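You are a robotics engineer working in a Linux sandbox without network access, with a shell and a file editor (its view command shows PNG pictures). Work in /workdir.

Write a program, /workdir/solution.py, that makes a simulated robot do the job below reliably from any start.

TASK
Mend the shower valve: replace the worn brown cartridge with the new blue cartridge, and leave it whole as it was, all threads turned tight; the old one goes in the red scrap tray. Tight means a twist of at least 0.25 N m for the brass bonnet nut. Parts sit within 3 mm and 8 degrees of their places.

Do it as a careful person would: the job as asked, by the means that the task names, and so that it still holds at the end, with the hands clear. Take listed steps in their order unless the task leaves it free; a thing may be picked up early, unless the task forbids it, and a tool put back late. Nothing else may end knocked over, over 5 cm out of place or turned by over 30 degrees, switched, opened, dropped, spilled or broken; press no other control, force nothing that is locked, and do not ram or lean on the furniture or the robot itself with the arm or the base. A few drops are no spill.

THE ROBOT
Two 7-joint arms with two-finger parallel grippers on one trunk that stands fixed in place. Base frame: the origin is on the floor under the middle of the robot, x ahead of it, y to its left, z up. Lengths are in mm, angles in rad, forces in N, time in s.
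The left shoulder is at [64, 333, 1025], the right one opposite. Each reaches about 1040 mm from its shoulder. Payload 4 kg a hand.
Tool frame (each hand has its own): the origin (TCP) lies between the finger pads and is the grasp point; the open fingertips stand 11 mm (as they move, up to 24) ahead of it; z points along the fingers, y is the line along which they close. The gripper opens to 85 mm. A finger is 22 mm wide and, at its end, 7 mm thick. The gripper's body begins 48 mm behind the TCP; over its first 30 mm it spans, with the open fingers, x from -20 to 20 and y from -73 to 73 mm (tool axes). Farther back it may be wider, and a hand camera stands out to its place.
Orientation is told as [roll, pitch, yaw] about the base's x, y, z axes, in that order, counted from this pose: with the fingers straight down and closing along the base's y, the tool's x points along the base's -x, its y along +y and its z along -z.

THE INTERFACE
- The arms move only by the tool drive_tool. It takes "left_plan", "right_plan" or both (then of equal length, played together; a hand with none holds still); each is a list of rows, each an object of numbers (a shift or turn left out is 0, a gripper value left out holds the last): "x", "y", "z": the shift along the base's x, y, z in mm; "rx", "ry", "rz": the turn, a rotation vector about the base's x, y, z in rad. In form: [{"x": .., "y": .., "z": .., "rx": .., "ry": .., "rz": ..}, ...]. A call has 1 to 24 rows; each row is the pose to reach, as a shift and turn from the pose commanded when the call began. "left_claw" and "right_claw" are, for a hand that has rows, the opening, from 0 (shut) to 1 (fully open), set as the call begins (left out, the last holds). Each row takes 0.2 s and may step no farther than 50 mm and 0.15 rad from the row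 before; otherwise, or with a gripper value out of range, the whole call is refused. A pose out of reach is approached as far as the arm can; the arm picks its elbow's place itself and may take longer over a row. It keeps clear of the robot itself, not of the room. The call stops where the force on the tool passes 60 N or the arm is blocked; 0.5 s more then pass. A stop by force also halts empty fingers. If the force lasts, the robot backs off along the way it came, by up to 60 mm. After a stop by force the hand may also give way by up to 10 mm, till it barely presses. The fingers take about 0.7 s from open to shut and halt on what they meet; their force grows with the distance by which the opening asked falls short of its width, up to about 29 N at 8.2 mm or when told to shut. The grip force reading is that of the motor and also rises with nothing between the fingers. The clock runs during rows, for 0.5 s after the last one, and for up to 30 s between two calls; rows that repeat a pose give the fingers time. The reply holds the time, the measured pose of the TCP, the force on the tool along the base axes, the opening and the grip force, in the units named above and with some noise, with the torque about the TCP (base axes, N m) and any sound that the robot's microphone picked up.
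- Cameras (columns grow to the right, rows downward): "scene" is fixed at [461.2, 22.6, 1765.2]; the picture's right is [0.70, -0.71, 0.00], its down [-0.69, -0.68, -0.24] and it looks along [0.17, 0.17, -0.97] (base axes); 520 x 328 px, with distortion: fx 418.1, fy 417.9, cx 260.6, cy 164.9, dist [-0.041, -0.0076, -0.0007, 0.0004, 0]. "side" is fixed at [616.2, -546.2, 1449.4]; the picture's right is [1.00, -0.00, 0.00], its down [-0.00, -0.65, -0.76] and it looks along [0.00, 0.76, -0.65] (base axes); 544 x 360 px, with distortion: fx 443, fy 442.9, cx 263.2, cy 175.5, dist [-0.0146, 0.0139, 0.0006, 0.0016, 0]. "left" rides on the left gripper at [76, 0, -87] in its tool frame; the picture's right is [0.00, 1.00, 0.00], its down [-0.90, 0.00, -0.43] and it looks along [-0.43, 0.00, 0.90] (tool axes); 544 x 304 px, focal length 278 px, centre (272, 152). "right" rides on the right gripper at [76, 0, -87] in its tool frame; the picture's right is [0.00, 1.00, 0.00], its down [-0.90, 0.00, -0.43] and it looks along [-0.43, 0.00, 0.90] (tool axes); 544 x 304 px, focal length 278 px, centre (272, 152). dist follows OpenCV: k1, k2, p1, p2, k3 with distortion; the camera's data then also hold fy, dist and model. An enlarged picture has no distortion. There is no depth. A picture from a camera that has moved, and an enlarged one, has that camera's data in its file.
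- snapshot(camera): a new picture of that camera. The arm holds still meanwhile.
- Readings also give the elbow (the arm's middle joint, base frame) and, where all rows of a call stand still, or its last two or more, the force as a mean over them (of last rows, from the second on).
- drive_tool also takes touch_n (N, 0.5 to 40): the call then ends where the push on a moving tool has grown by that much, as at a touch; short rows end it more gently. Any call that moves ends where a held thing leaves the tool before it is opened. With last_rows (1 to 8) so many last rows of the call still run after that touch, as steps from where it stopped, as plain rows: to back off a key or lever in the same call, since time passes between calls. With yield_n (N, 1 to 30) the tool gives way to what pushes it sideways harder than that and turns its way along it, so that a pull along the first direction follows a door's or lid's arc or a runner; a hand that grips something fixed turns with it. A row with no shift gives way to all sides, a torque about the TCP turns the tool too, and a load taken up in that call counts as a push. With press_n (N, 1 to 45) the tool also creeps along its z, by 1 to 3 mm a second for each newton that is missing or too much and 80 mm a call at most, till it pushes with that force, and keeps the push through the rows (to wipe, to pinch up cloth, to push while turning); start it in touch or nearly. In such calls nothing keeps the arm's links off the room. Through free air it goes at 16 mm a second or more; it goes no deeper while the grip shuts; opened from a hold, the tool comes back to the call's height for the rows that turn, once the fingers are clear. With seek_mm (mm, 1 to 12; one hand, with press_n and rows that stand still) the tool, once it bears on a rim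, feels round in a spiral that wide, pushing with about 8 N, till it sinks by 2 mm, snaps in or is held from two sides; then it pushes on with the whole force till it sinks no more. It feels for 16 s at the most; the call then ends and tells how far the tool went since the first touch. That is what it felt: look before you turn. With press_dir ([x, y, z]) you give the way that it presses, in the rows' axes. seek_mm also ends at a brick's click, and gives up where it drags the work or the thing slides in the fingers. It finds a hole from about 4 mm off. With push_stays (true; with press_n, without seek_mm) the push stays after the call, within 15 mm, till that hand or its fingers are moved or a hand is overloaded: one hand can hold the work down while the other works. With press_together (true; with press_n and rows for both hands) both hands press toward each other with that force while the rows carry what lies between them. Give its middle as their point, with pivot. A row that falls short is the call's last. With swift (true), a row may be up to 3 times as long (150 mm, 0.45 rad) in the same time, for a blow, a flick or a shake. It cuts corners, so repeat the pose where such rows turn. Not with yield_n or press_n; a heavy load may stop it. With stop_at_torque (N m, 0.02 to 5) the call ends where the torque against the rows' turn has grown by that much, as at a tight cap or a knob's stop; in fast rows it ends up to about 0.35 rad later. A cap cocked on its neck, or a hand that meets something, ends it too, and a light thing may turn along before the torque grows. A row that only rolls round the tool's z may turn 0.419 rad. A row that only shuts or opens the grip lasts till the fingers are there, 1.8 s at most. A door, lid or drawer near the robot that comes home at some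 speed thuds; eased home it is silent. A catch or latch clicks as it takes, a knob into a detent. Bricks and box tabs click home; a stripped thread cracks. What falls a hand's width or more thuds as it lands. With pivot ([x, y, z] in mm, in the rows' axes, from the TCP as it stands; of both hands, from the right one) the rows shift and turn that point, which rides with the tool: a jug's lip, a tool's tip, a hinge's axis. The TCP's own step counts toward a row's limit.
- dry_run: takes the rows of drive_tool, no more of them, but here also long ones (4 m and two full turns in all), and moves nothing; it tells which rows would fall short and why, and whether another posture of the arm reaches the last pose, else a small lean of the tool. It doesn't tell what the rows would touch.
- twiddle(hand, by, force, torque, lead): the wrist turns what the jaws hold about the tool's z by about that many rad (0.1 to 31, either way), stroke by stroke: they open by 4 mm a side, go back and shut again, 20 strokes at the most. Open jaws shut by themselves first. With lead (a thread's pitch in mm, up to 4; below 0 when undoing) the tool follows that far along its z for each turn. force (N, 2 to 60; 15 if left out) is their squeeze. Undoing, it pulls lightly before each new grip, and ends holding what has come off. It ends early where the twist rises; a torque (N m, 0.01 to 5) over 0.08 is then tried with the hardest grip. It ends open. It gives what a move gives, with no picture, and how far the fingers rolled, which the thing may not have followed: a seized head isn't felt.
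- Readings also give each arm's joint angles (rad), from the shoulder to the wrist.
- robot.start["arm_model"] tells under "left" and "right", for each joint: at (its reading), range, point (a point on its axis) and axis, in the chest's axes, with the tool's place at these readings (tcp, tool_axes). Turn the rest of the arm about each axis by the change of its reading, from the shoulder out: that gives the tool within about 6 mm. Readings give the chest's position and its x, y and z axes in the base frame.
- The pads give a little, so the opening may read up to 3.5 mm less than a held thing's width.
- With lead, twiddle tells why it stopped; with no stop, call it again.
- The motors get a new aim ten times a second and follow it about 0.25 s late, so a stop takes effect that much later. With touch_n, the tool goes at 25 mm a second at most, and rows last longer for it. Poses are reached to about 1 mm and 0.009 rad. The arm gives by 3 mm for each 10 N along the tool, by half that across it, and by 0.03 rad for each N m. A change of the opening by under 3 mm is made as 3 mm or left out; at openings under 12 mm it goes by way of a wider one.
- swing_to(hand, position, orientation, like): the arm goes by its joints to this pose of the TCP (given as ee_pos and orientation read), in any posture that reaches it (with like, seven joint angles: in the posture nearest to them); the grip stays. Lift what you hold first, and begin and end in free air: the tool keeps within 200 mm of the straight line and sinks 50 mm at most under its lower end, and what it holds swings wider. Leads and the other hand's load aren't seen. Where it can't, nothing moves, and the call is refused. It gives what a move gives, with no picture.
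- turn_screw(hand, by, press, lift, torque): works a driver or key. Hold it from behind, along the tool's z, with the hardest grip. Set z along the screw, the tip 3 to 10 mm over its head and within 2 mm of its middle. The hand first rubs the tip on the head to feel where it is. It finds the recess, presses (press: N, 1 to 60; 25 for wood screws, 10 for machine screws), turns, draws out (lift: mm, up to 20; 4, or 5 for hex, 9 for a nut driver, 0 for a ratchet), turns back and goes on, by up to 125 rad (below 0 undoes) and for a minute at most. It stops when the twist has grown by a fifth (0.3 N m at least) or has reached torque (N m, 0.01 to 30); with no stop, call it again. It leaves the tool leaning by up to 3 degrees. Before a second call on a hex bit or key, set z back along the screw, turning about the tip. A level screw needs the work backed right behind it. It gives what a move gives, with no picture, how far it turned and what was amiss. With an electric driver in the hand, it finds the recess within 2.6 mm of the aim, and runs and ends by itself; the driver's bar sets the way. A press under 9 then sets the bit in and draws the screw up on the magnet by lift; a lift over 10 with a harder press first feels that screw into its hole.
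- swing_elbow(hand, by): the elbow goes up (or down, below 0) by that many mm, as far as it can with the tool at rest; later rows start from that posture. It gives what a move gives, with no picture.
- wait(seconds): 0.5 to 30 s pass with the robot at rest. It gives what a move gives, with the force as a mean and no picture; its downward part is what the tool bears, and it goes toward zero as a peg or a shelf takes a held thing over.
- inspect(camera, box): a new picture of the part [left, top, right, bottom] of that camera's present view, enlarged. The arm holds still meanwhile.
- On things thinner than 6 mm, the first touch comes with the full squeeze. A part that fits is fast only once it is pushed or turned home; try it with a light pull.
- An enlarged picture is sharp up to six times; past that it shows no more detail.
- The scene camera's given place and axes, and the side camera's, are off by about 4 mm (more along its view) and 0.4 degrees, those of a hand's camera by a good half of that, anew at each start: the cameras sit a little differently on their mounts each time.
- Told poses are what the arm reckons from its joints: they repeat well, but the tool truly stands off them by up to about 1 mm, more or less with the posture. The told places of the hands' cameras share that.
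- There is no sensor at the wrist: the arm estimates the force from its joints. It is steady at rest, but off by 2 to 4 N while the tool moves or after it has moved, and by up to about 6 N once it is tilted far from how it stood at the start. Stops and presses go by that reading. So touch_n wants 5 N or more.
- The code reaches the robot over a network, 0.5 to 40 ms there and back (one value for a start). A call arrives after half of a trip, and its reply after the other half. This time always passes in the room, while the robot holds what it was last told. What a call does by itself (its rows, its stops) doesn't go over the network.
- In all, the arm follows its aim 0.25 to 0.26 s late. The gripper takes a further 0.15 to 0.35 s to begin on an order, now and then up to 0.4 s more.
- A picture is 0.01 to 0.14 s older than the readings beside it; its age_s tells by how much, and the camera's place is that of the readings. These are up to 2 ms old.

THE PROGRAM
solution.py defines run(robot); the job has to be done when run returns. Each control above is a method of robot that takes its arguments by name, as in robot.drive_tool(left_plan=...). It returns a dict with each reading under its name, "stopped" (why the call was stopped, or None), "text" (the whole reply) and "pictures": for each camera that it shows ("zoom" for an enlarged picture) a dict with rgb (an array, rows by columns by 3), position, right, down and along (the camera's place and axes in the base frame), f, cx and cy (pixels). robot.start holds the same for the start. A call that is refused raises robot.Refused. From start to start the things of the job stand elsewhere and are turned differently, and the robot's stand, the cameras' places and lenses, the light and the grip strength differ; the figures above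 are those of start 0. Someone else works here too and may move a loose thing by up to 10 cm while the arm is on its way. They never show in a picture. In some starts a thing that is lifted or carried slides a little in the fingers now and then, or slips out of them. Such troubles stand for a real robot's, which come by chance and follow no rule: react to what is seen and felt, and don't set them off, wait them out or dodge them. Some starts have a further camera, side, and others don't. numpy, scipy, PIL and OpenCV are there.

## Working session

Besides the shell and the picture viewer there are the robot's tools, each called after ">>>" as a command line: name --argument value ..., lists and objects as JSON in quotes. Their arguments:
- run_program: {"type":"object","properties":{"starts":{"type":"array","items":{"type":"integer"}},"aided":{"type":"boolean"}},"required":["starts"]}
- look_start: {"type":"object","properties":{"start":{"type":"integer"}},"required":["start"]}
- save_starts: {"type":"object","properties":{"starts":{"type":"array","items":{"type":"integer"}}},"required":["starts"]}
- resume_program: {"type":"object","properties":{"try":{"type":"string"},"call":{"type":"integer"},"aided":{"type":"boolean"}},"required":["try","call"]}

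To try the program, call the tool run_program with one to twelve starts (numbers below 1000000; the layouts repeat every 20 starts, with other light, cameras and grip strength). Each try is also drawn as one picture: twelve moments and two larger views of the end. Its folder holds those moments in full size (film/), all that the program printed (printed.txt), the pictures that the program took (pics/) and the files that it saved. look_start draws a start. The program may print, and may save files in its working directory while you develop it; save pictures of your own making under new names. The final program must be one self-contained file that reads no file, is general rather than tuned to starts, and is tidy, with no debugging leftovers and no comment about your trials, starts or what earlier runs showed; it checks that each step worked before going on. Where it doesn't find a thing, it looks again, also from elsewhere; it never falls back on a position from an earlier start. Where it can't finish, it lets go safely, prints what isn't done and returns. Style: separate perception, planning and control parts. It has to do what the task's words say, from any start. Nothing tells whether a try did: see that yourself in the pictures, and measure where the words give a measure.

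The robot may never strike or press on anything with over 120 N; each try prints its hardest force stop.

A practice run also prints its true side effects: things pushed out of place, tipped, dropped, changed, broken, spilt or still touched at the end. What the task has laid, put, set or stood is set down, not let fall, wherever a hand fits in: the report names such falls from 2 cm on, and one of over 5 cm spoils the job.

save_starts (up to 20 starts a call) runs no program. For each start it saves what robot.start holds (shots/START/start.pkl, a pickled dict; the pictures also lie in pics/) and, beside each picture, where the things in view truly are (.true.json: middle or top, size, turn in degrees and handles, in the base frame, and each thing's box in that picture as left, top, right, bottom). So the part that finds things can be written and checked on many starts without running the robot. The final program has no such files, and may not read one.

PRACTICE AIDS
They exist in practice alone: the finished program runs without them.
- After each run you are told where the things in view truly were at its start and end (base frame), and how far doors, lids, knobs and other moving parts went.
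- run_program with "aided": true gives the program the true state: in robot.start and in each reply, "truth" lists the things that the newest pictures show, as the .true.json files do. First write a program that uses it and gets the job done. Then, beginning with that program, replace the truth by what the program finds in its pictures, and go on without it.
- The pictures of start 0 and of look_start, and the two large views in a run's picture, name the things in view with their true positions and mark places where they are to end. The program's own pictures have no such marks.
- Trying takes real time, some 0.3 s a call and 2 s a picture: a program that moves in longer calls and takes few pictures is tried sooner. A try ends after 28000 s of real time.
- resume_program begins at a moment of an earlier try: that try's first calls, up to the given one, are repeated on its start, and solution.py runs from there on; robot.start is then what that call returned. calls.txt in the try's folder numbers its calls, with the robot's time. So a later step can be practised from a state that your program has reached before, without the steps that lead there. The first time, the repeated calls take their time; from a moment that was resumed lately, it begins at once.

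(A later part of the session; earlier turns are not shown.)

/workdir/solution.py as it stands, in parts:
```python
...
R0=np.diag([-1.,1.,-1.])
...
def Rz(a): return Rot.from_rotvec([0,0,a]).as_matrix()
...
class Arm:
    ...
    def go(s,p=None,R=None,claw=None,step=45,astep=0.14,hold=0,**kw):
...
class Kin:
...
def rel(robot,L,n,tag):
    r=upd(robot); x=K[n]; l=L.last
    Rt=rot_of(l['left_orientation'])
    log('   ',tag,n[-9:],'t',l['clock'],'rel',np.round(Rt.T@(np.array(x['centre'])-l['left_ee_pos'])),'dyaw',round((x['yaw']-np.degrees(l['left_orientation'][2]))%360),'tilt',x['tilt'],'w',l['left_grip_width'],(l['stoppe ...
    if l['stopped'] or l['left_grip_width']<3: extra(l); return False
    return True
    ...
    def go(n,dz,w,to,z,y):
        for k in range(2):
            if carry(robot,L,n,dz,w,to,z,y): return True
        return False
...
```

```bash
cd /workdir && ls && cat lib0.py && cat util.py && cat sheet.py && ls runs | tail -20
```

```text
kin_test.py
lib0.py
pics
runs
sheet.py
shots
solution.py
start0
tmp
trouble.py
util.py
import numpy as np, cv2, pickle, time
from scipy.spatial.transform import Rotation as Rot
R0=np.diag([-1.,1.,-1.])
def rot_of(rpy): return Rot.from_euler('xyz',rpy).as_matrix()@R0
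def Rz(a): return Rot.from_rotvec([0,0,a]).as_matrix()
def Ry(a): return Rot.from_rotvec([0,a,0]).as_matrix()
def Rx(a): return Rot.from_rotvec([a,0,0]).as_matrix()
class Arm:
    def __init__(s,robot,hand):
        s.r=robot; s.h=hand; s.last=robot.start; s.sync()
    def sync(s):
        s.p=np.array(s.last[s.h+'_ee_pos'],float); s.R=rot_of(s.last[s.h+'_orientation'])
    def show(s,tag=''):
        l=s.last;h=s.h
        log(tag,l['clock'],l[h+'_ee_pos'],l[h+'_orientation'],'F',l[h+'_force'],'Tz',l[h+'_ft_torque'][2],'w',l[h+'_grip_width'],l[h+'_grip_force'],(l['stopped'] or '')[:90])
    def go(s,p=None,R=None,claw=None,step=45,astep=0.14,hold=0,**kw):
        p=s.p.copy() if p is None else np.array(p,float); R=s.R.copy() if R is None else R
        while True:
            d=p-s.p; rv=Rot.from_matrix(R@s.R.T).as_rotvec()
            n=max(1,int(np.ceil(max(np.linalg.norm(d)/step,np.linalg.norm(rv)/astep))))
            m=min(n,24-hold)
            rows=[dict(zip(['x','y','z','rx','ry','rz'],map(float,np.r_[d,rv]*(i+1)/n))) for i in range(m)]
            if m==n: rows+=[rows[-1]]*hold
            a={s.h+'_plan':rows}
            if claw is not None: a[s.h+'_claw']=float(claw)
            s.last=s.r.drive_tool(**a,**kw)
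            if s.last['stopped']: s.sync(); return s.last
            s.p=s.p+d*m/n; s.R=Rot.from_rotvec(rv*m/n).as_matrix()@s.R
            if m==n: return s.last
def keep(res,name,cam=None):
    pics=res['pictures']
    p=pics[cam] if cam else list(pics.values())[0]
    cv2.imwrite(name+'.png',p['rgb'][:,:,::-1]); pickle.dump(p,open(name+'.pkl','wb'))
    return p

def log(*a):
    with open('log.txt','a') as f: print(*a,file=f)
def truth(res,*only):
    t=res.get('truth')
    for x in (t if isinstance(t,list) else t.get('things',[])) if t else []:
        if any(o in x['name'] for o in only): log('   T',x['name'],x.get('centre'),x.get('yaw'),x.get('tilt'),x.get('foot_top_z'))
def extra(res):
    log('   X',[l for l in res['text'].split('\n') if not l.startswith(('left_','right_','chest','clock','left joints'))])
def orbit(robot,L,c,name,z=60,zoom=(182,40,362,140),yaws=(-np.pi/2,)):
    for i,y in enumerate(yaws):
        L.go([c[0],c[1],c[2]+z],Rz(y)@R0)
        r=robot.snapshot(camera='left'); keep(r,f'{name}{i}')
        p=r['pictures']['left']; d=np.array(c)-p['position']
        u=p['cx']+p['f']*d@p['right']/(d@p['along']); v=p['cy']+p['f']*d@p['down']/(d@p['along'])
        keep(robot.inspect(camera='left',box=[int(u-80),int(max(v-55,0)),int(u+80),int(max(v-55,0)+110)]),f'{name}{i}z')
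    return r
def fine(L,p,R=None,n=3):
    p=np.array(p,float); L.go(p,R)
    for i in range(n):
        e=p-np.array(L.last[L.h+'_ee_pos'])
        if np.abs(e[:2]).max()<0.3: break
        L.go(L.p+e*[1,1,0])
    log('   fine',i,np.round(p-np.array(L.last[L.h+'_ee_pos']),1))
def turn(L,a,**kw):
    n=int(np.ceil(abs(a)/1.5))
    for i in range(n):
        r=L.go(None,Rz(a/n)@L.R,**kw)
        if r['stopped']: break
    return r
def q(L): log('  q',L.last['left_joint angles'],L.last['left_elbow'],L.last.get("left joints allow a turn about the tool's z of"))
import pickle,json,glob,numpy as np,cv2
def start(i): return pickle.load(open(f'/workdir/shots/{i}/start.pkl','rb'))
def true(i):
    seen={}
    for f in glob.glob(f'/workdir/shots/{i}/pics/*.true.json'):
        for t in json.load(open(f))['things']: seen[t['name']]=t
    return seen
def proj(p,X):
    d=np.asarray(X,float)-p['position']; z=d@p['along']; x=d@p['right']/z; y=d@p['down']/z
    if 'dist' in p:
        k1,k2,p1,p2,k3=p['dist']; r2=x*x+y*y; g=1+r2*(k1+r2*(k2+r2*k3))
        x,y=x*g+2*p1*x*y+p2*(r2+2*x*x),y*g+p1*(r2+2*y*y)+2*p2*x*y
    return np.stack([p['cx']+p['f']*x,p['cy']+p.get('fy',p['f'])*y],-1)
import sys,cv2,numpy as np
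# sheet.py out cols scale files...
out,cols,sc=sys.argv[1],int(sys.argv[2]),float(sys.argv[3]); fs=sys.argv[4:]
ims=[cv2.resize(cv2.imread(f),None,fx=sc,fy=sc,interpolation=cv2.INTER_CUBIC) for f in fs]
H=max(i.shape[0] for i in ims);W=max(i.shape[1] for i in ims)
rows=(len(ims)+cols-1)//cols
S=np.zeros((rows*H,cols*W,3),np.uint8)
for k,(i,f) in enumerate(zip(ims,fs)):
    cv2.putText(i,'/'.join(f.split('/')[-2:])[:-4],(3,14),0,0.45,(0,255,0),1)
    S[k//cols*H:k//cols*H+i.shape[0],k%cols*W:k%cols*W+i.shape[1]]=i
cv2.imwrite(out,S,[1,92] if out.endswith('jpg') else [])
011_start12
011_start2
011_start3
011_start4
011_start5
011_start6
011_start7
011_start8
011_start9
012_start1
013_start1
014_start1
015_start11
015_start13
015_start3
015_start4
015_start5
015_start6
015_start7
015_start9
```

```bash
cd /workdir && cat solution.py | sed -n 1,400p | tail -170; cat trouble.py
```

```text
import numpy as np, cv2, pickle, time
from scipy.spatial.transform import Rotation as Rot
R0=np.diag([-1.,1.,-1.])
def rot_of(rpy): return Rot.from_euler('xyz',rpy).as_matrix()@R0
def Rz(a): return Rot.from_rotvec([0,0,a]).as_matrix()
def Ry(a): return Rot.from_rotvec([0,a,0]).as_matrix()
def Rx(a): return Rot.from_rotvec([a,0,0]).as_matrix()
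class Arm:
    def __init__(s,robot,hand):
        s.r=robot; s.h=hand; s.last=robot.start; s.sync()
    def sync(s):
        s.p=np.array(s.last[s.h+'_ee_pos'],float); s.R=rot_of(s.last[s.h+'_orientation'])
    def show(s,tag=''):
        l=s.last;h=s.h
        log(tag,l['clock'],l[h+'_ee_pos'],l[h+'_orientation'],'F',l[h+'_force'],'Tz',l[h+'_ft_torque'][2],'w',l[h+'_grip_width'],l[h+'_grip_force'],(l['stopped'] or '')[:90])
    def go(s,p=None,R=None,claw=None,step=45,astep=0.14,hold=0,**kw):
        p=s.p.copy() if p is None else np.array(p,float); R=s.R.copy() if R is None else R
        while True:
            d=p-s.p; rv=Rot.from_matrix(R@s.R.T).as_rotvec()
            n=max(1,int(np.ceil(max(np.linalg.norm(d)/step,np.linalg.norm(rv)/astep))))
            m=min(n,24-hold)
            rows=[dict(zip(['x','y','z','rx','ry','rz'],map(float,np.r_[d,rv]*(i+1)/n))) for i in range(m)]
            if m==n: rows+=[rows[-1]]*hold
            a={s.h+'_plan':rows}
            if claw is not None: a[s.h+'_claw']=float(claw)
            s.last=s.r.drive_tool(**a,**kw)
            if s.last['stopped']: s.sync(); return s.last
            s.p=s.p+d*m/n; s.R=Rot.from_rotvec(rv*m/n).as_matrix()@s.R
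            if m==n: return s.last
def keep(res,name,cam=None):
    pics=res['pictures']
    p=pics[cam] if cam else list(pics.values())[0]
    cv2.imwrite(name+'.png',p['rgb'][:,:,::-1]); pickle.dump(p,open(name+'.pkl','wb'))
    return p

def log(*a):
    with open('log.txt','a') as f: print(*a,file=f)
def truth(res,*only):
    t=res.get('truth')
    for x in (t if isinstance(t,list) else t.get('things',[])) if t else []:
        if any(o in x['name'] for o in only): log('   T',x['name'],x.get('centre'),x.get('yaw'),x.get('tilt'),x.get('foot_top_z'))
def extra(res):
    log('   X',[l for l in res['text'].split('\n') if not l.startswith(('left_','right_','chest','clock','left joints'))])
def orbit(robot,L,c,name,z=60,zoom=(182,40,362,140),yaws=(-np.pi/2,)):
    for i,y in enumerate(yaws):
        L.go([c[0],c[1],c[2]+z],Rz(y)@R0)
        r=robot.snapshot(camera='left'); keep(r,f'{name}{i}')
        p=r['pictures']['left']; d=np.array(c)-p['position']
        u=p['cx']+p['f']*d@p['right']/(d@p['along']); v=p['cy']+p['f']*d@p['down']/(d@p['along'])
        keep(robot.inspect(camera='left',box=[int(u-80),int(max(v-55,0)),int(u+80),int(max(v-55,0)+110)]),f'{name}{i}z')
    return r
def fine(L,p,R=None,n=3):
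    p=np.array(p,float); L.go(p,R)
    for i in range(n):
        e=p-np.array(L.last[L.h+'_ee_pos'])
        if np.abs(e[:2]).max()<0.3: break
        L.go(L.p+e*[1,1,0])
    log('   fine',i,np.round(p-np.array(L.last[L.h+'_ee_pos']),1))
def turn(L,a,**kw):
    n=int(np.ceil(abs(a)/1.5))
    for i in range(n):
        r=L.go(None,Rz(a/n)@L.R,**kw)
        if r['stopped']: break
    return r
def q(L): log('  q',L.last['left_joint angles'],L.last['left_elbow'],L.last.get("left joints allow a turn about the tool's z of"))
class Kin:
    def __init__(s,m,chest):
        s.at=np.array(m['at']); s.pt=np.array(m['point'])+chest; s.ax=np.array(m['axis']); s.ax/=np.linalg.norm(s.ax,axis=1)[:,None]; s.tcp=np.array(m['tcp'])+chest; s.R=np.array(m['tool_axes']).T
    def fk(s,q):
        R=np.eye(3); t=np.zeros(3); P=[];A=[]
        for p,a,d in zip(s.pt,s.ax,q-s.at):
            P.append(R@p+t);A.append(R@a); Rj=Rot.from_rotvec(a*d).as_matrix(); t=t+R@(p-Rj@p); R=R@Rj
        return R@s.tcp+t,R@s.R,np.array(P),np.array(A)
    def track(s,q,p,R,n=30):
        q=np.array(q,float); p0,Ra,_,_=s.fk(q); 
        for i in range(1,n+1):
            pi=p0+(p-p0)*i/n; Ri=Rot.from_rotvec(np.array(R)*i/n).as_matrix()@Ra
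            for k in range(2):
                x,Rx,P,A=s.fk(q); J=np.vstack([np.cross(A,x-P).T/1000,A.T])
                q+=np.linalg.pinv(J)@np.r_[(pi-x)/1000,Rot.from_matrix(Ri@Rx.T).as_rotvec()]
        return q

    def swivel(s,q):
        P=s.fk(q)[2]; a=P[5]-P[1]; a/=np.linalg.norm(a); n=np.cross(a,[0,0,1]); n/=np.linalg.norm(n); up=np.cross(n,a); e=P[3]-P[1]
        return np.arctan2(e@n,e@up)
    def lean(s,q,want):
        q=np.array(q,float); p,R,_,_=s.fk(q)
        for i in range(200):
            x,Rx,P,A=s.fk(q); J=np.vstack([np.cross(A,x-P).T/1000,A.T]); n=np.linalg.svd(J)[2][-1]
            e=want-s.swivel(q); g=(s.swivel(q+1e-3*n)-s.swivel(q))/1e-3
            q+=np.linalg.pinv(J)@np.r_[(p-x)/1000,Rot.from_matrix(R@Rx.T).as_rotvec()]+n*np.clip(e/g,-.05,.05)
            if abs(e)<2e-3: break
        return q
K={}
def upd(robot,cam='left'):
    r=robot.snapshot(camera=cam); t=r['truth']
    for x in (t if isinstance(t,list) else t.get('things',[])):
        if 'centre' in x:
            n=x['name']
            if n in K and n!=K.get('held') and np.linalg.norm(np.array(K[n]['centre'])-x['centre'])>3: log('!! MOVED',n,K[n]['centre'],K[n]['yaw'],'->',x['centre'],x['yaw'],x['tilt'],'t',0)
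            K[n]=x
    return r
def axis(n):
    x=K[n]; c=np.array(x['centre'],float); a=np.radians(x['yaw']-90)
    return c[:2]-{'lever handle':29.5,'new blue cartridge':1.7}.get(n,0)*np.array([np.cos(a),np.sin(a)])
def rel(robot,L,n,tag):
    r=upd(robot); x=K[n]; l=L.last
    Rt=rot_of(l['left_orientation'])
    log('   ',tag,n[-9:],'t',l['clock'],'rel',np.round(Rt.T@(np.array(x['centre'])-l['left_ee_pos'])),'dyaw',round((x['yaw']-np.degrees(l['left_orientation'][2]))%360),'tilt',x['tilt'],'w',l['left_grip_width'],(l['stopped'] or '')[:150])
    if l['stopped'] or l['left_grip_width']<3: extra(l); return False
    return True
def carry(robot,L,n,dz,w,to,zto,yaw,yaw2=None):
    for k in range(3):
        a=axis(n); L.go([*L.p[:2],940]); L.go([*a,940],Rz(yaw)@R0,claw=w); upd(robot)
        if np.linalg.norm(axis(n)-a)<3: break
    if K[n]['tilt']>10: log('tipped',n,K[n]); return False
    a=axis(n); foot=K[n]['foot_top_z'][0]
    L.go([*a,foot+dz+30]); L.go([*a,foot+dz]); L.go(claw=0,hold=3); upd(robot); K['held']=n
    ok=rel(robot,L,n,'grip')
    if ok: L.go([*a,930]); ok=rel(robot,L,n,'lift')
    if ok: L.go([*to,930],None if yaw2 is None else Rz(yaw2)@R0); ok=rel(robot,L,n,'over')
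    if ok: 
        L.go([*to,zto+dz+(60 if zto>750 else 12)]); ok=rel(robot,L,n,'low')
    if not ok:
        log('!! LOST',n); robot.wait(seconds=1); upd(robot,'scene');upd(robot,'side'); keep(upd(robot),'lost'); log(K[n]); L.go(claw=w); K['held']=None; return False
    L.go([*to,zto+dz-10],touch_n=6); L.go(claw=w,hold=2); upd(robot); K['held']=None; L.go([*to,900]); upd(robot); q(L); log('    put',K[n]['centre'],K[n]['tilt'])
    return True
def run(robot):
    try: run2(robot)
    except Exception:
        import traceback; log(traceback.format_exc())
def run2(robot):
    L=Arm(robot,'left'); t=robot.start['truth']
    for x in (t if isinstance(t,list) else t.get('things',[])):
        if 'centre' in x: K[x['name']]=x
    V=axis('chrome sleeve'); b=axis('new blue cartridge')
    Rr=Arm(robot,'right'); Rr.go([300,-330,1150])
    L.last=Rr.last; q7=L.last['left_joint angles'][6]
    L.go([L.p[0],min(L.p[1],V[1]+130),1080]); turn(L,np.sign(q7)*np.pi); 
    L.go([V[0]-30,V[1]+50,1020],Rz(-3.1)@R0); q(L)
    k=Kin(robot.start['arm_model']['left'],np.array(robot.start['chest position'])); like=k.lean(L.last['left_joint angles'],0.55); log(like)
    L.last=robot.swing_to(hand='left',position=L.last['left_ee_pos'],orientation=L.last['left_orientation'],like=list(map(float,like))); L.sync(); L.show('swung'); q(L); extra(L.last)
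    spots=[V+s for s in ([-115,235],[-135,115],[-130,-70],[25,240],[10,170],[-140,0]) if np.linalg.norm(V+s-b)>95]
    todo=[('lever handle',25,.65,spots[2]+[15,0],856,-3.1416),('round trim plate',28,1,spots[0],814,-4.0),('chrome sleeve',44,.9,spots[1],810,-4.0)]
    def go(n,dz,w,to,z,y):
        for k in range(2):
            if carry(robot,L,n,dz,w,to,z,y): return True
        return False
    for n,dz,w,to,z,y in todo:
        if not go(n,dz,w,to,740,y): return
    n='new blue cartridge'; y=-(np.radians(-K[n]['yaw'])%(np.pi/2))-3.1416
    if np.linalg.norm(b-[64,333])<700: go(n,82,.4,b+[-5,5],740,y)
    for n,dz,w,to,z,y in todo[::-1]:
        if not go(n,dz,w,V,z,y): return
import sys,glob,re,numpy as np
for d in sorted(glob.glob(sys.argv[1])):
    print('==',d); g=None
    for l in open(d+'/log.txt'):
        m=re.match(r'\s+(grip|lift|over|low) .*rel \[(.*?)\] dyaw (\d+) tilt (\d+)',l)
        if m:
            v=np.array(m[2].split()+[m[3],m[4]],float)
            if m[1]=='grip': g=v; gl=l
            elif np.abs((v-g+180)%360-180).max()>2: print(gl.rstrip()[:100]); print(l.rstrip()[:260]); g=v; gl=l
        elif l.startswith(('!!','{','tipped','Trace')) or ('X' in l and '[]' not in l): print(l.rstrip()[:260])
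```

```bash
cd /workdir && python3 trouble.py 'runs/015_*' | grep -v plug | cut -c1-220 | head -50; python3 sheet.py tmp/s.jpg 3 1.0 runs/002_start0/a1.png runs/002_start0/a3z.png runs/004_start0/b0.png runs/004_start0/b1.png runs/004_start0/b3.png runs/004_start0/b5.png runs/005_start0/c00z.png runs/005_start0/c10z.png runs/005_start0/c2.png runs/005_start0/c30z.png runs/005_start0/c40z.png runs/006_start0/d1.png
```

```text
== runs/015_start11
== runs/015_start13
    grip er handle t 20.1 rel [-29.  -0.   8.] dyaw 90 tilt 2 w 32.0
    lift er handle t 21.4 rel [-86. 131. 138.] dyaw 63 tilt 69 w 0.0 stopped in row 2 (left hand): the held thing left the tool; the commanded pose is now the measured one
   X ['stopped in row 2 (left hand): the held thing left the tool; the commanded pose is now the measured one']
!! LOST lever handle
{'name': 'lever handle', 'centre': [537.0, -51.0, 755.0], 'size': [32.0, 91.0, 30.0], 'yaw': 104.0, 'tilt': 0, 'foot_top_z': [740.0, 770.0]}
    grip er handle t 30.1 rel [28. -7. 10.] dyaw 284 tilt 0 w 31.6
    over er handle t 32.7 rel [-78.  62. 170.] dyaw 309 tilt 165 w 0.0 stopped in row 3 (left hand): the held thing left the tool; the commanded pose is now the measured one
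   X ['heard: thud', 'stopped in row 3 (left hand): the held thing left the tool; the commanded pose is now the measured one']
!! LOST lever handle
{'name': 'lever handle', 'centre': [134.0, -123.0, 61.0], 'size': [32.0, 91.0, 30.0], 'yaw': 160.0, 'tilt': 179, 'foot_top_z': [45.0, 76.0]}
== runs/015_start3
    grip er handle t 20.6 rel [-30.   0.   9.] dyaw 90 tilt 2 w 32.0
    lift er handle t 22.0 rel [-30.   1.  73.] dyaw 93 tilt 60 w 0.0 stopped in row 2 (left hand): the held thing left the tool; the commanded pose is now the measured one
   X ['stopped in row 2 (left hand): the held thing left the tool; the commanded pose is now the measured one']
!! LOST lever handle
{'name': 'lever handle', 'centre': [516.0, 108.0, 857.0], 'size': [32.0, 91.0, 30.0], 'yaw': -87.0, 'tilt': 60, 'foot_top_z': [810.0, 904.0]}
tipped lever handle {'name': 'lever handle', 'centre': [516.0, 108.0, 857.0], 'size': [32.0, 91.0, 30.0], 'yaw': -87.0, 'tilt': 60, 'foot_top_z': [810.0, 904.0]}
== runs/015_start4
== runs/015_start5
== runs/015_start6
    grip me sleeve t 52.6 rel [ 1. -0. 21.] dyaw 139 tilt 0 w 49.6
    lift me sleeve t 53.6 rel [ 1.  0. 23.] dyaw 140 tilt 3 w 49.2
== runs/015_start7
== runs/015_start9
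!! MOVED chrome sleeve [361.0, 225.0, 763.0] -88.0 -> [364.0, 171.0, 763.0] -88.0 0 t 0
!! LOST chrome sleeve
{'name': 'chrome sleeve', 'centre': [364.0, 171.0, 763.0], 'size': [56.0, 56.0, 46.0], 'yaw': -88.0, 'tilt': 0, 'foot_top_z': [740.0, 786.0]}
```

View /workdir/tmp/s.jpg

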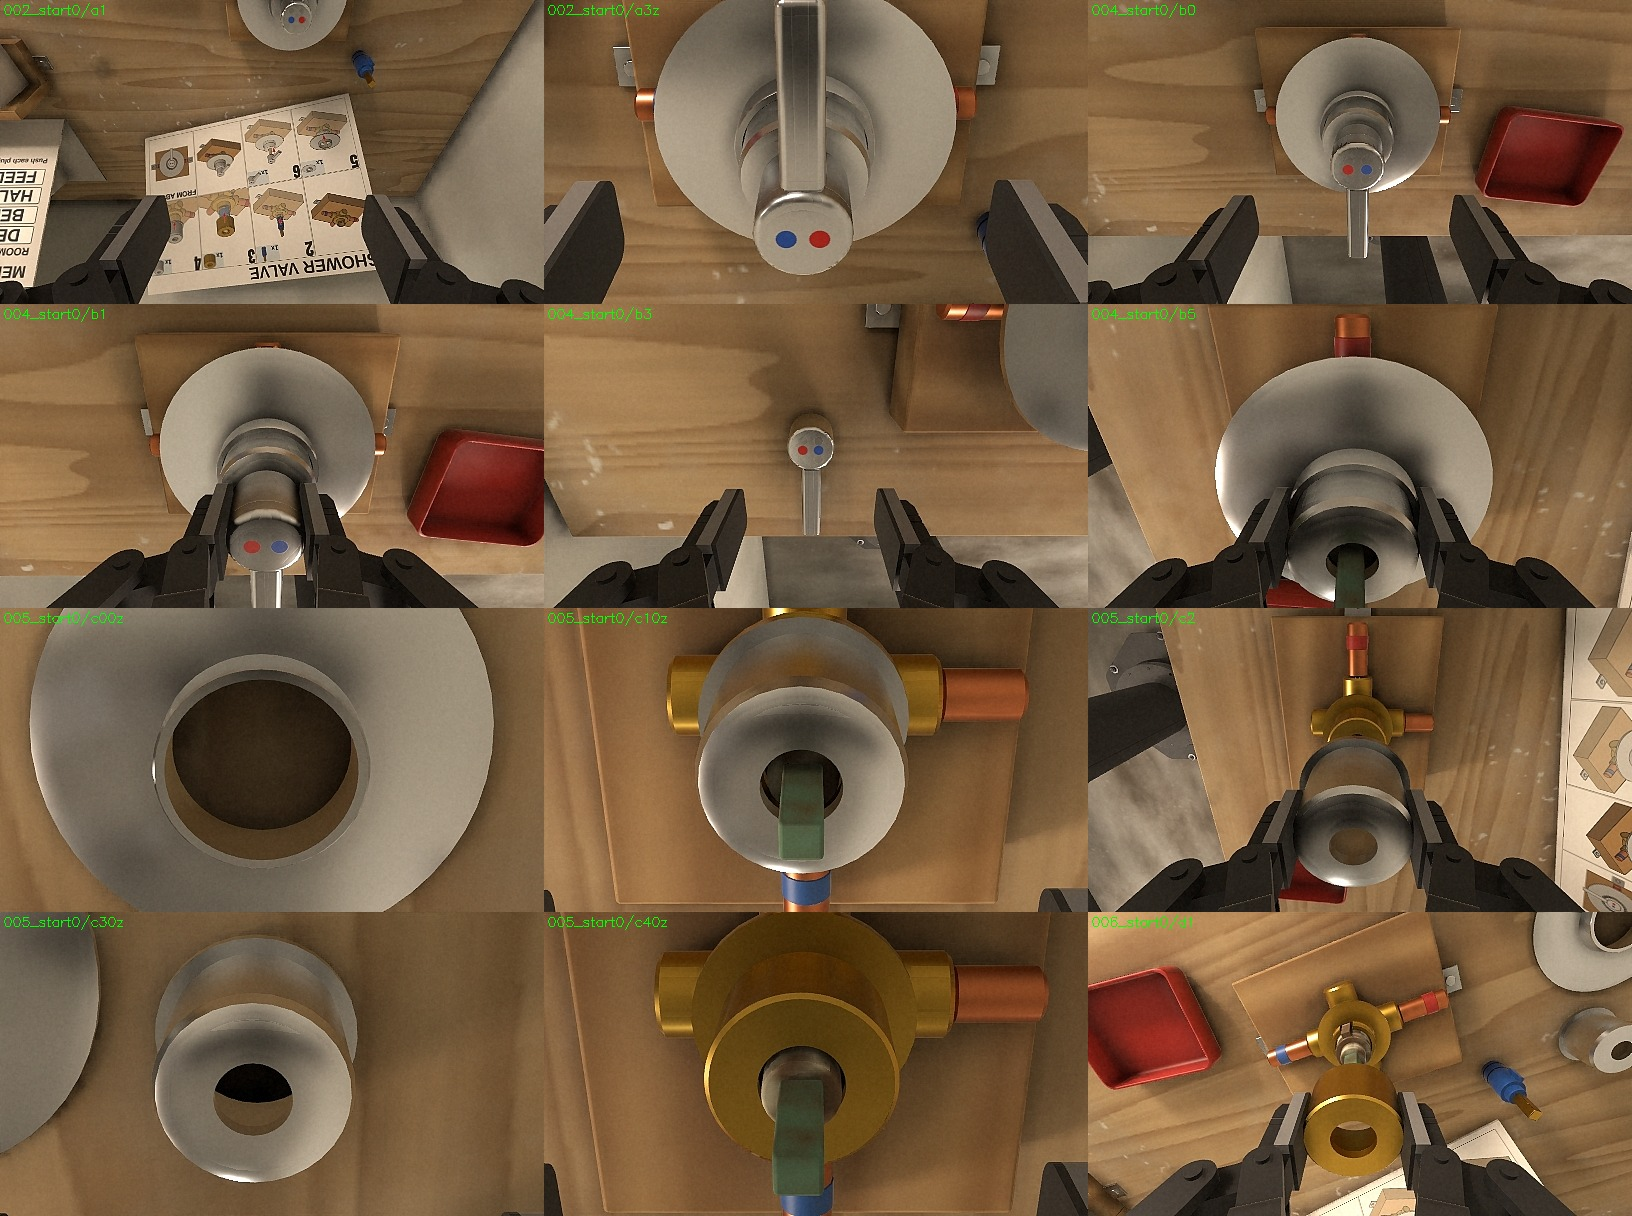

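```bash
cd /workdir && python3 sheet.py tmp/s.jpg 3 1.0 runs/006_start0/d20z.png runs/006_start0/d30z.png runs/006_start0/d31z.png runs/006_start0/d5.png runs/006_start0/d60z.png runs/006_start0/d61z.png runs/007_start0/e00z.png runs/007_start0/e01z.png runs/007_start0/e02z.png runs/007_start0/e1z.png runs/007_start0/e30z.png runs/008_start0/f2.png; python3 sheet.py tmp/s2.jpg 3 1.05 shots/{1,3,4,7,9,13,15,17,18}/pics/*scene.png
```

```text
(no output)
```

View /workdir/tmp/s.jpg

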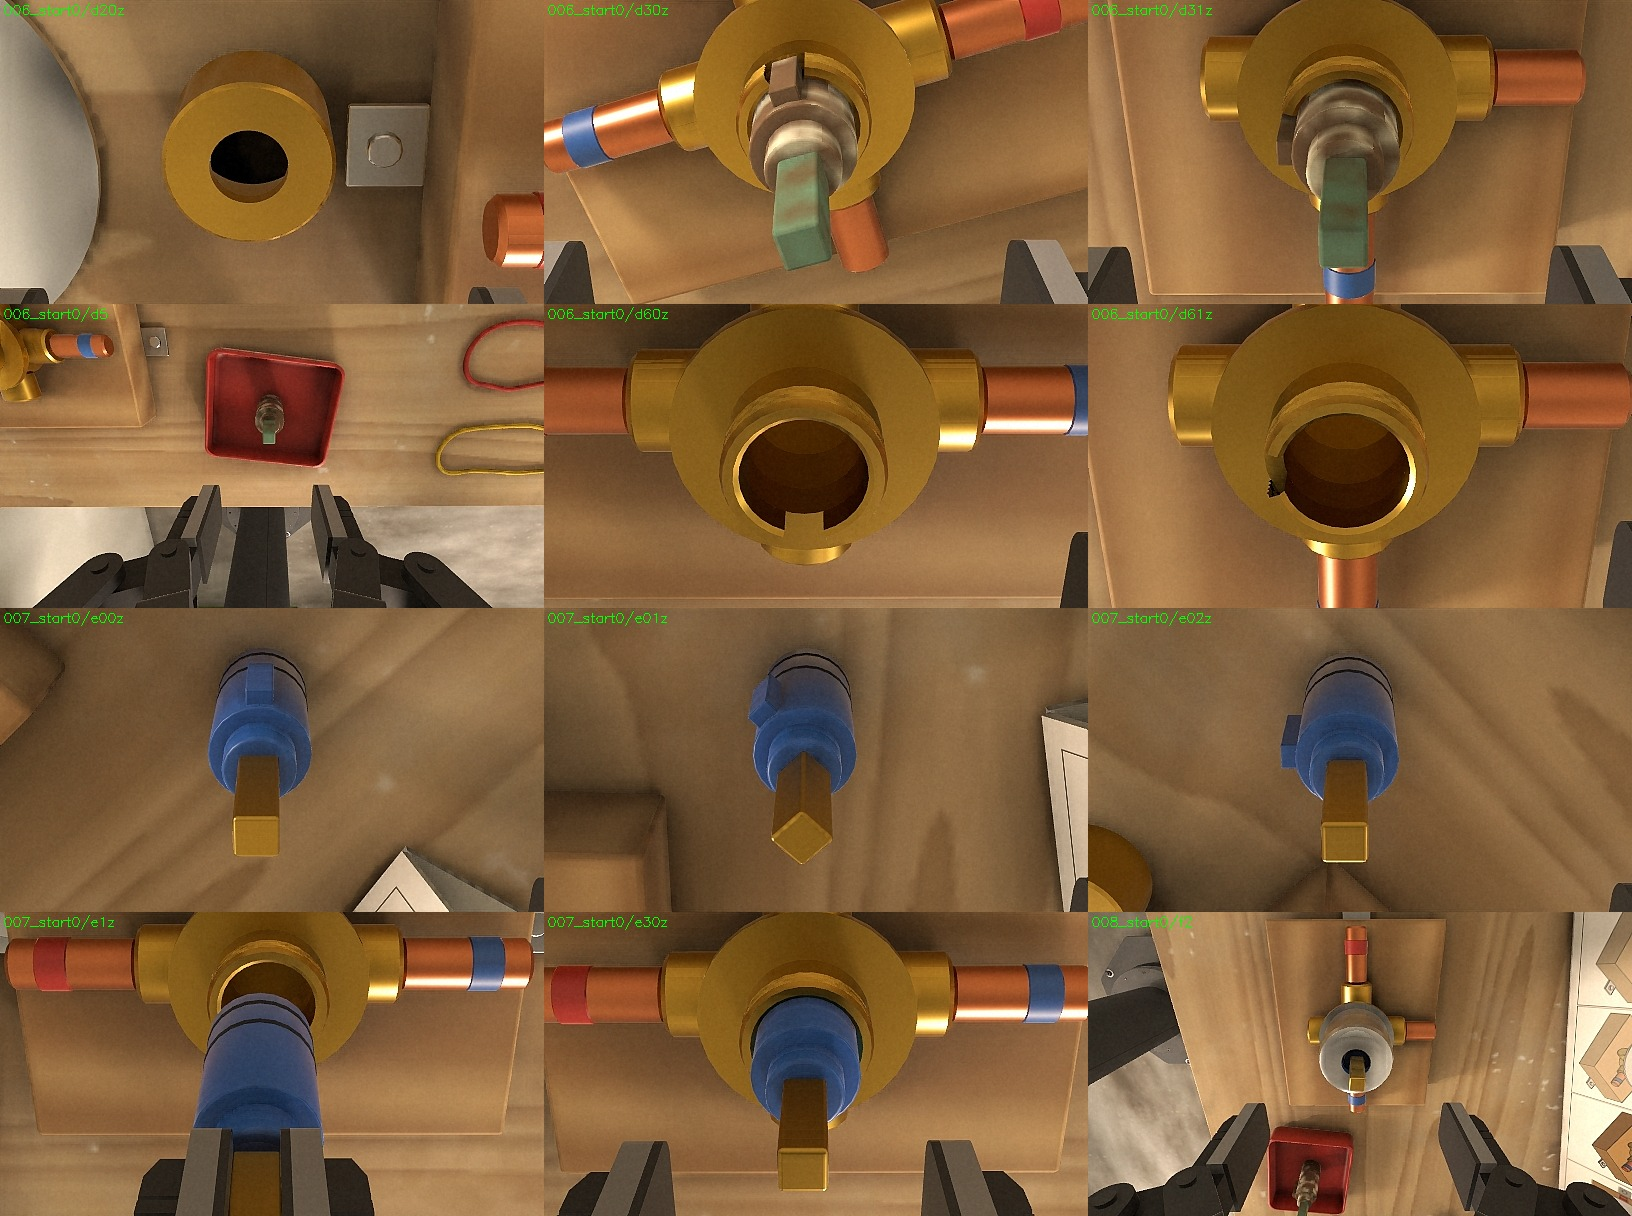

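View /workdir/tmp/s2.jpg

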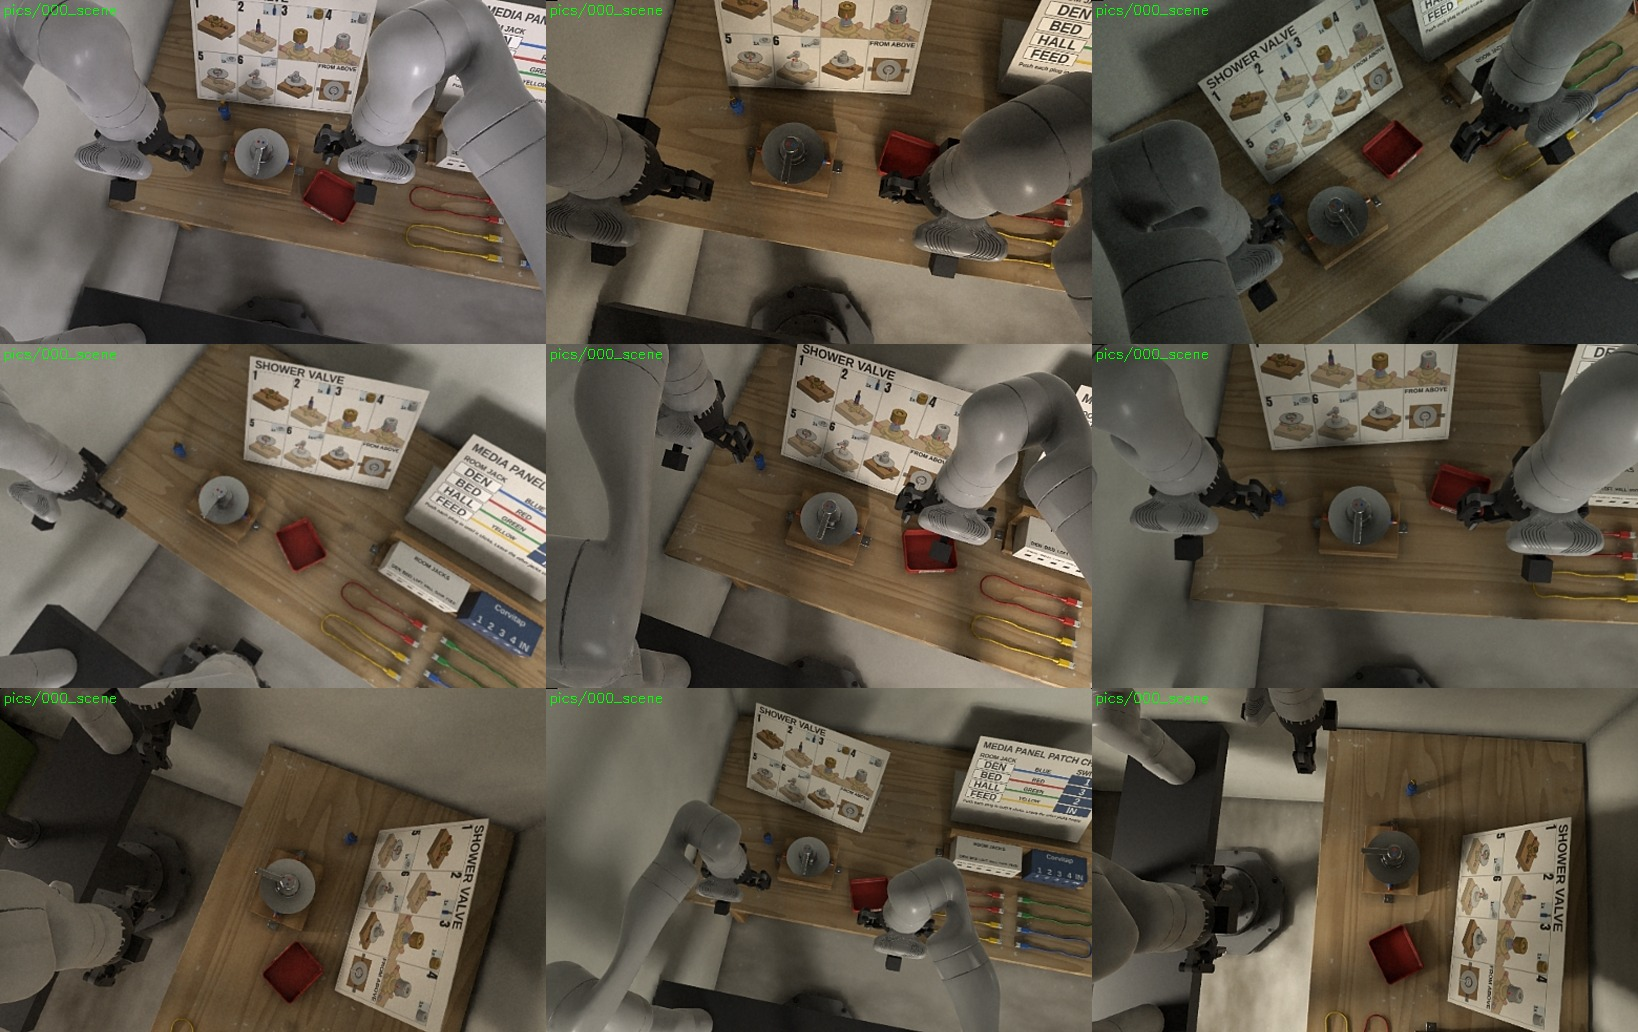

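```bash
cd /workdir && cp solution.py tmp/carry_test.py && python3 - <<'E'
s=open('solution.py').read()
s=s.replace("if ok: L.go([*a,930]); ok=rel(robot,L,n,'lift')","if ok: L.go([*a,foot+dz+48],step=5); ok=rel(robot,L,n,'lift')\n    if ok: L.go([*a,930],step=20); ok=rel(robot,L,n,'lift')")
s=s.replace("if ok: L.go([*to,930],None if yaw2 is None else Rz(yaw2)@R0);","if ok: L.go([*to,930],None if yaw2 is None else Rz(yaw2)@R0,step=25);")
open('solution.py','w').write(s)
E
```

```text
(no output)
```

>>> run_program --starts '[3,13]' --aided true

```text
start 3: the program ran to its end; ended at 151 s after 154 calls; force stops 0; side effects: none; picture: runs/016_start3/film.png
truly, at the start (base frame, mm): new blue cartridge middle [640.0, 257.0, 783.0], turned 35.0 degrees; chrome sleeve middle [545.0, 110.0, 833.0], turned -90.0 degrees; round trim plate middle [545.0, 110.0, 824.0], turned -90.0 degrees; lever handle middle [515.0, 110.0, 872.0], turned -90.0 degrees; shower scrap top [586.0, -139.0, 744.0], turned -100.0 degrees; red scrap tray middle [586.0, -139.0, 754.0], turned -100.0 degrees; yellow patch cord middle [435.0, -361.0, 743.0]
truly, at the end (base frame, mm): new blue cartridge middle [635.0, 262.0, 783.0], turned 35.0 degrees; chrome sleeve middle [545.0, 110.0, 833.0], turned -86.0 degrees; round trim plate middle [546.0, 110.0, 824.0], turned -90.0 degrees; lever handle middle [514.0, 109.0, 884.0], turned -89.0 degrees; worn brown cartridge middle [543.0, 110.0, 837.0], turned -90.0 degrees; shower scrap top [586.0, -139.0, 744.0], turned -100.0 degrees; valve leaflet middle [812.0, 97.0, 873.0], turned -83.0 degrees; red scrap tray middle [586.0, -139.0, 754.0], turned -100.0 degrees; yellow patch cord middle [435.0, -361.0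, 743.0]; yellow plug middle [411.0, -483.0, 746.0], turned -180.0 degrees

start 13: the program ran to its end; ended at 151 s after 169 calls; force stops 0; side effects: none; picture: runs/016_start13/film.png
truly, at the start (base frame, mm): new blue cartridge middle [591.0, 295.0, 783.0], turned -83.0 degrees; chrome sleeve middle [545.0, 110.0, 833.0], turned -90.0 degrees; round trim plate middle [545.0, 110.0, 824.0], turned -90.0 degrees; lever handle middle [515.0, 110.0, 872.0], turned -90.0 degrees; shower scrap top [632.0, -112.0, 744.0], turned -106.0 degrees; red scrap tray middle [632.0, -112.0, 754.0], turned -106.0 degrees
truly, at the end (base frame, mm): new blue cartridge middle [586.0, 300.0, 783.0], turned -83.0 degrees; chrome sleeve middle [545.0, 110.0, 833.0], turned -88.0 degrees; round trim plate middle [546.0, 110.0, 824.0], turned -90.0 degrees; lever handle middle [515.0, 110.0, 872.0], turned -90.0 degrees; shower scrap top [632.0, -112.0, 744.0], turned -106.0 degrees; red scrap tray middle [632.0, -112.0, 754.0], turned -106.0 degrees; valve leaflet middle [839.0, 133.0, 873.0], turned -83.0 degrees; yellow patch cord middle [435.0, -361.0, 743.0]; yellow plug middle [411.0, -483.0, 746.0], turned -180.0 degrees
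```

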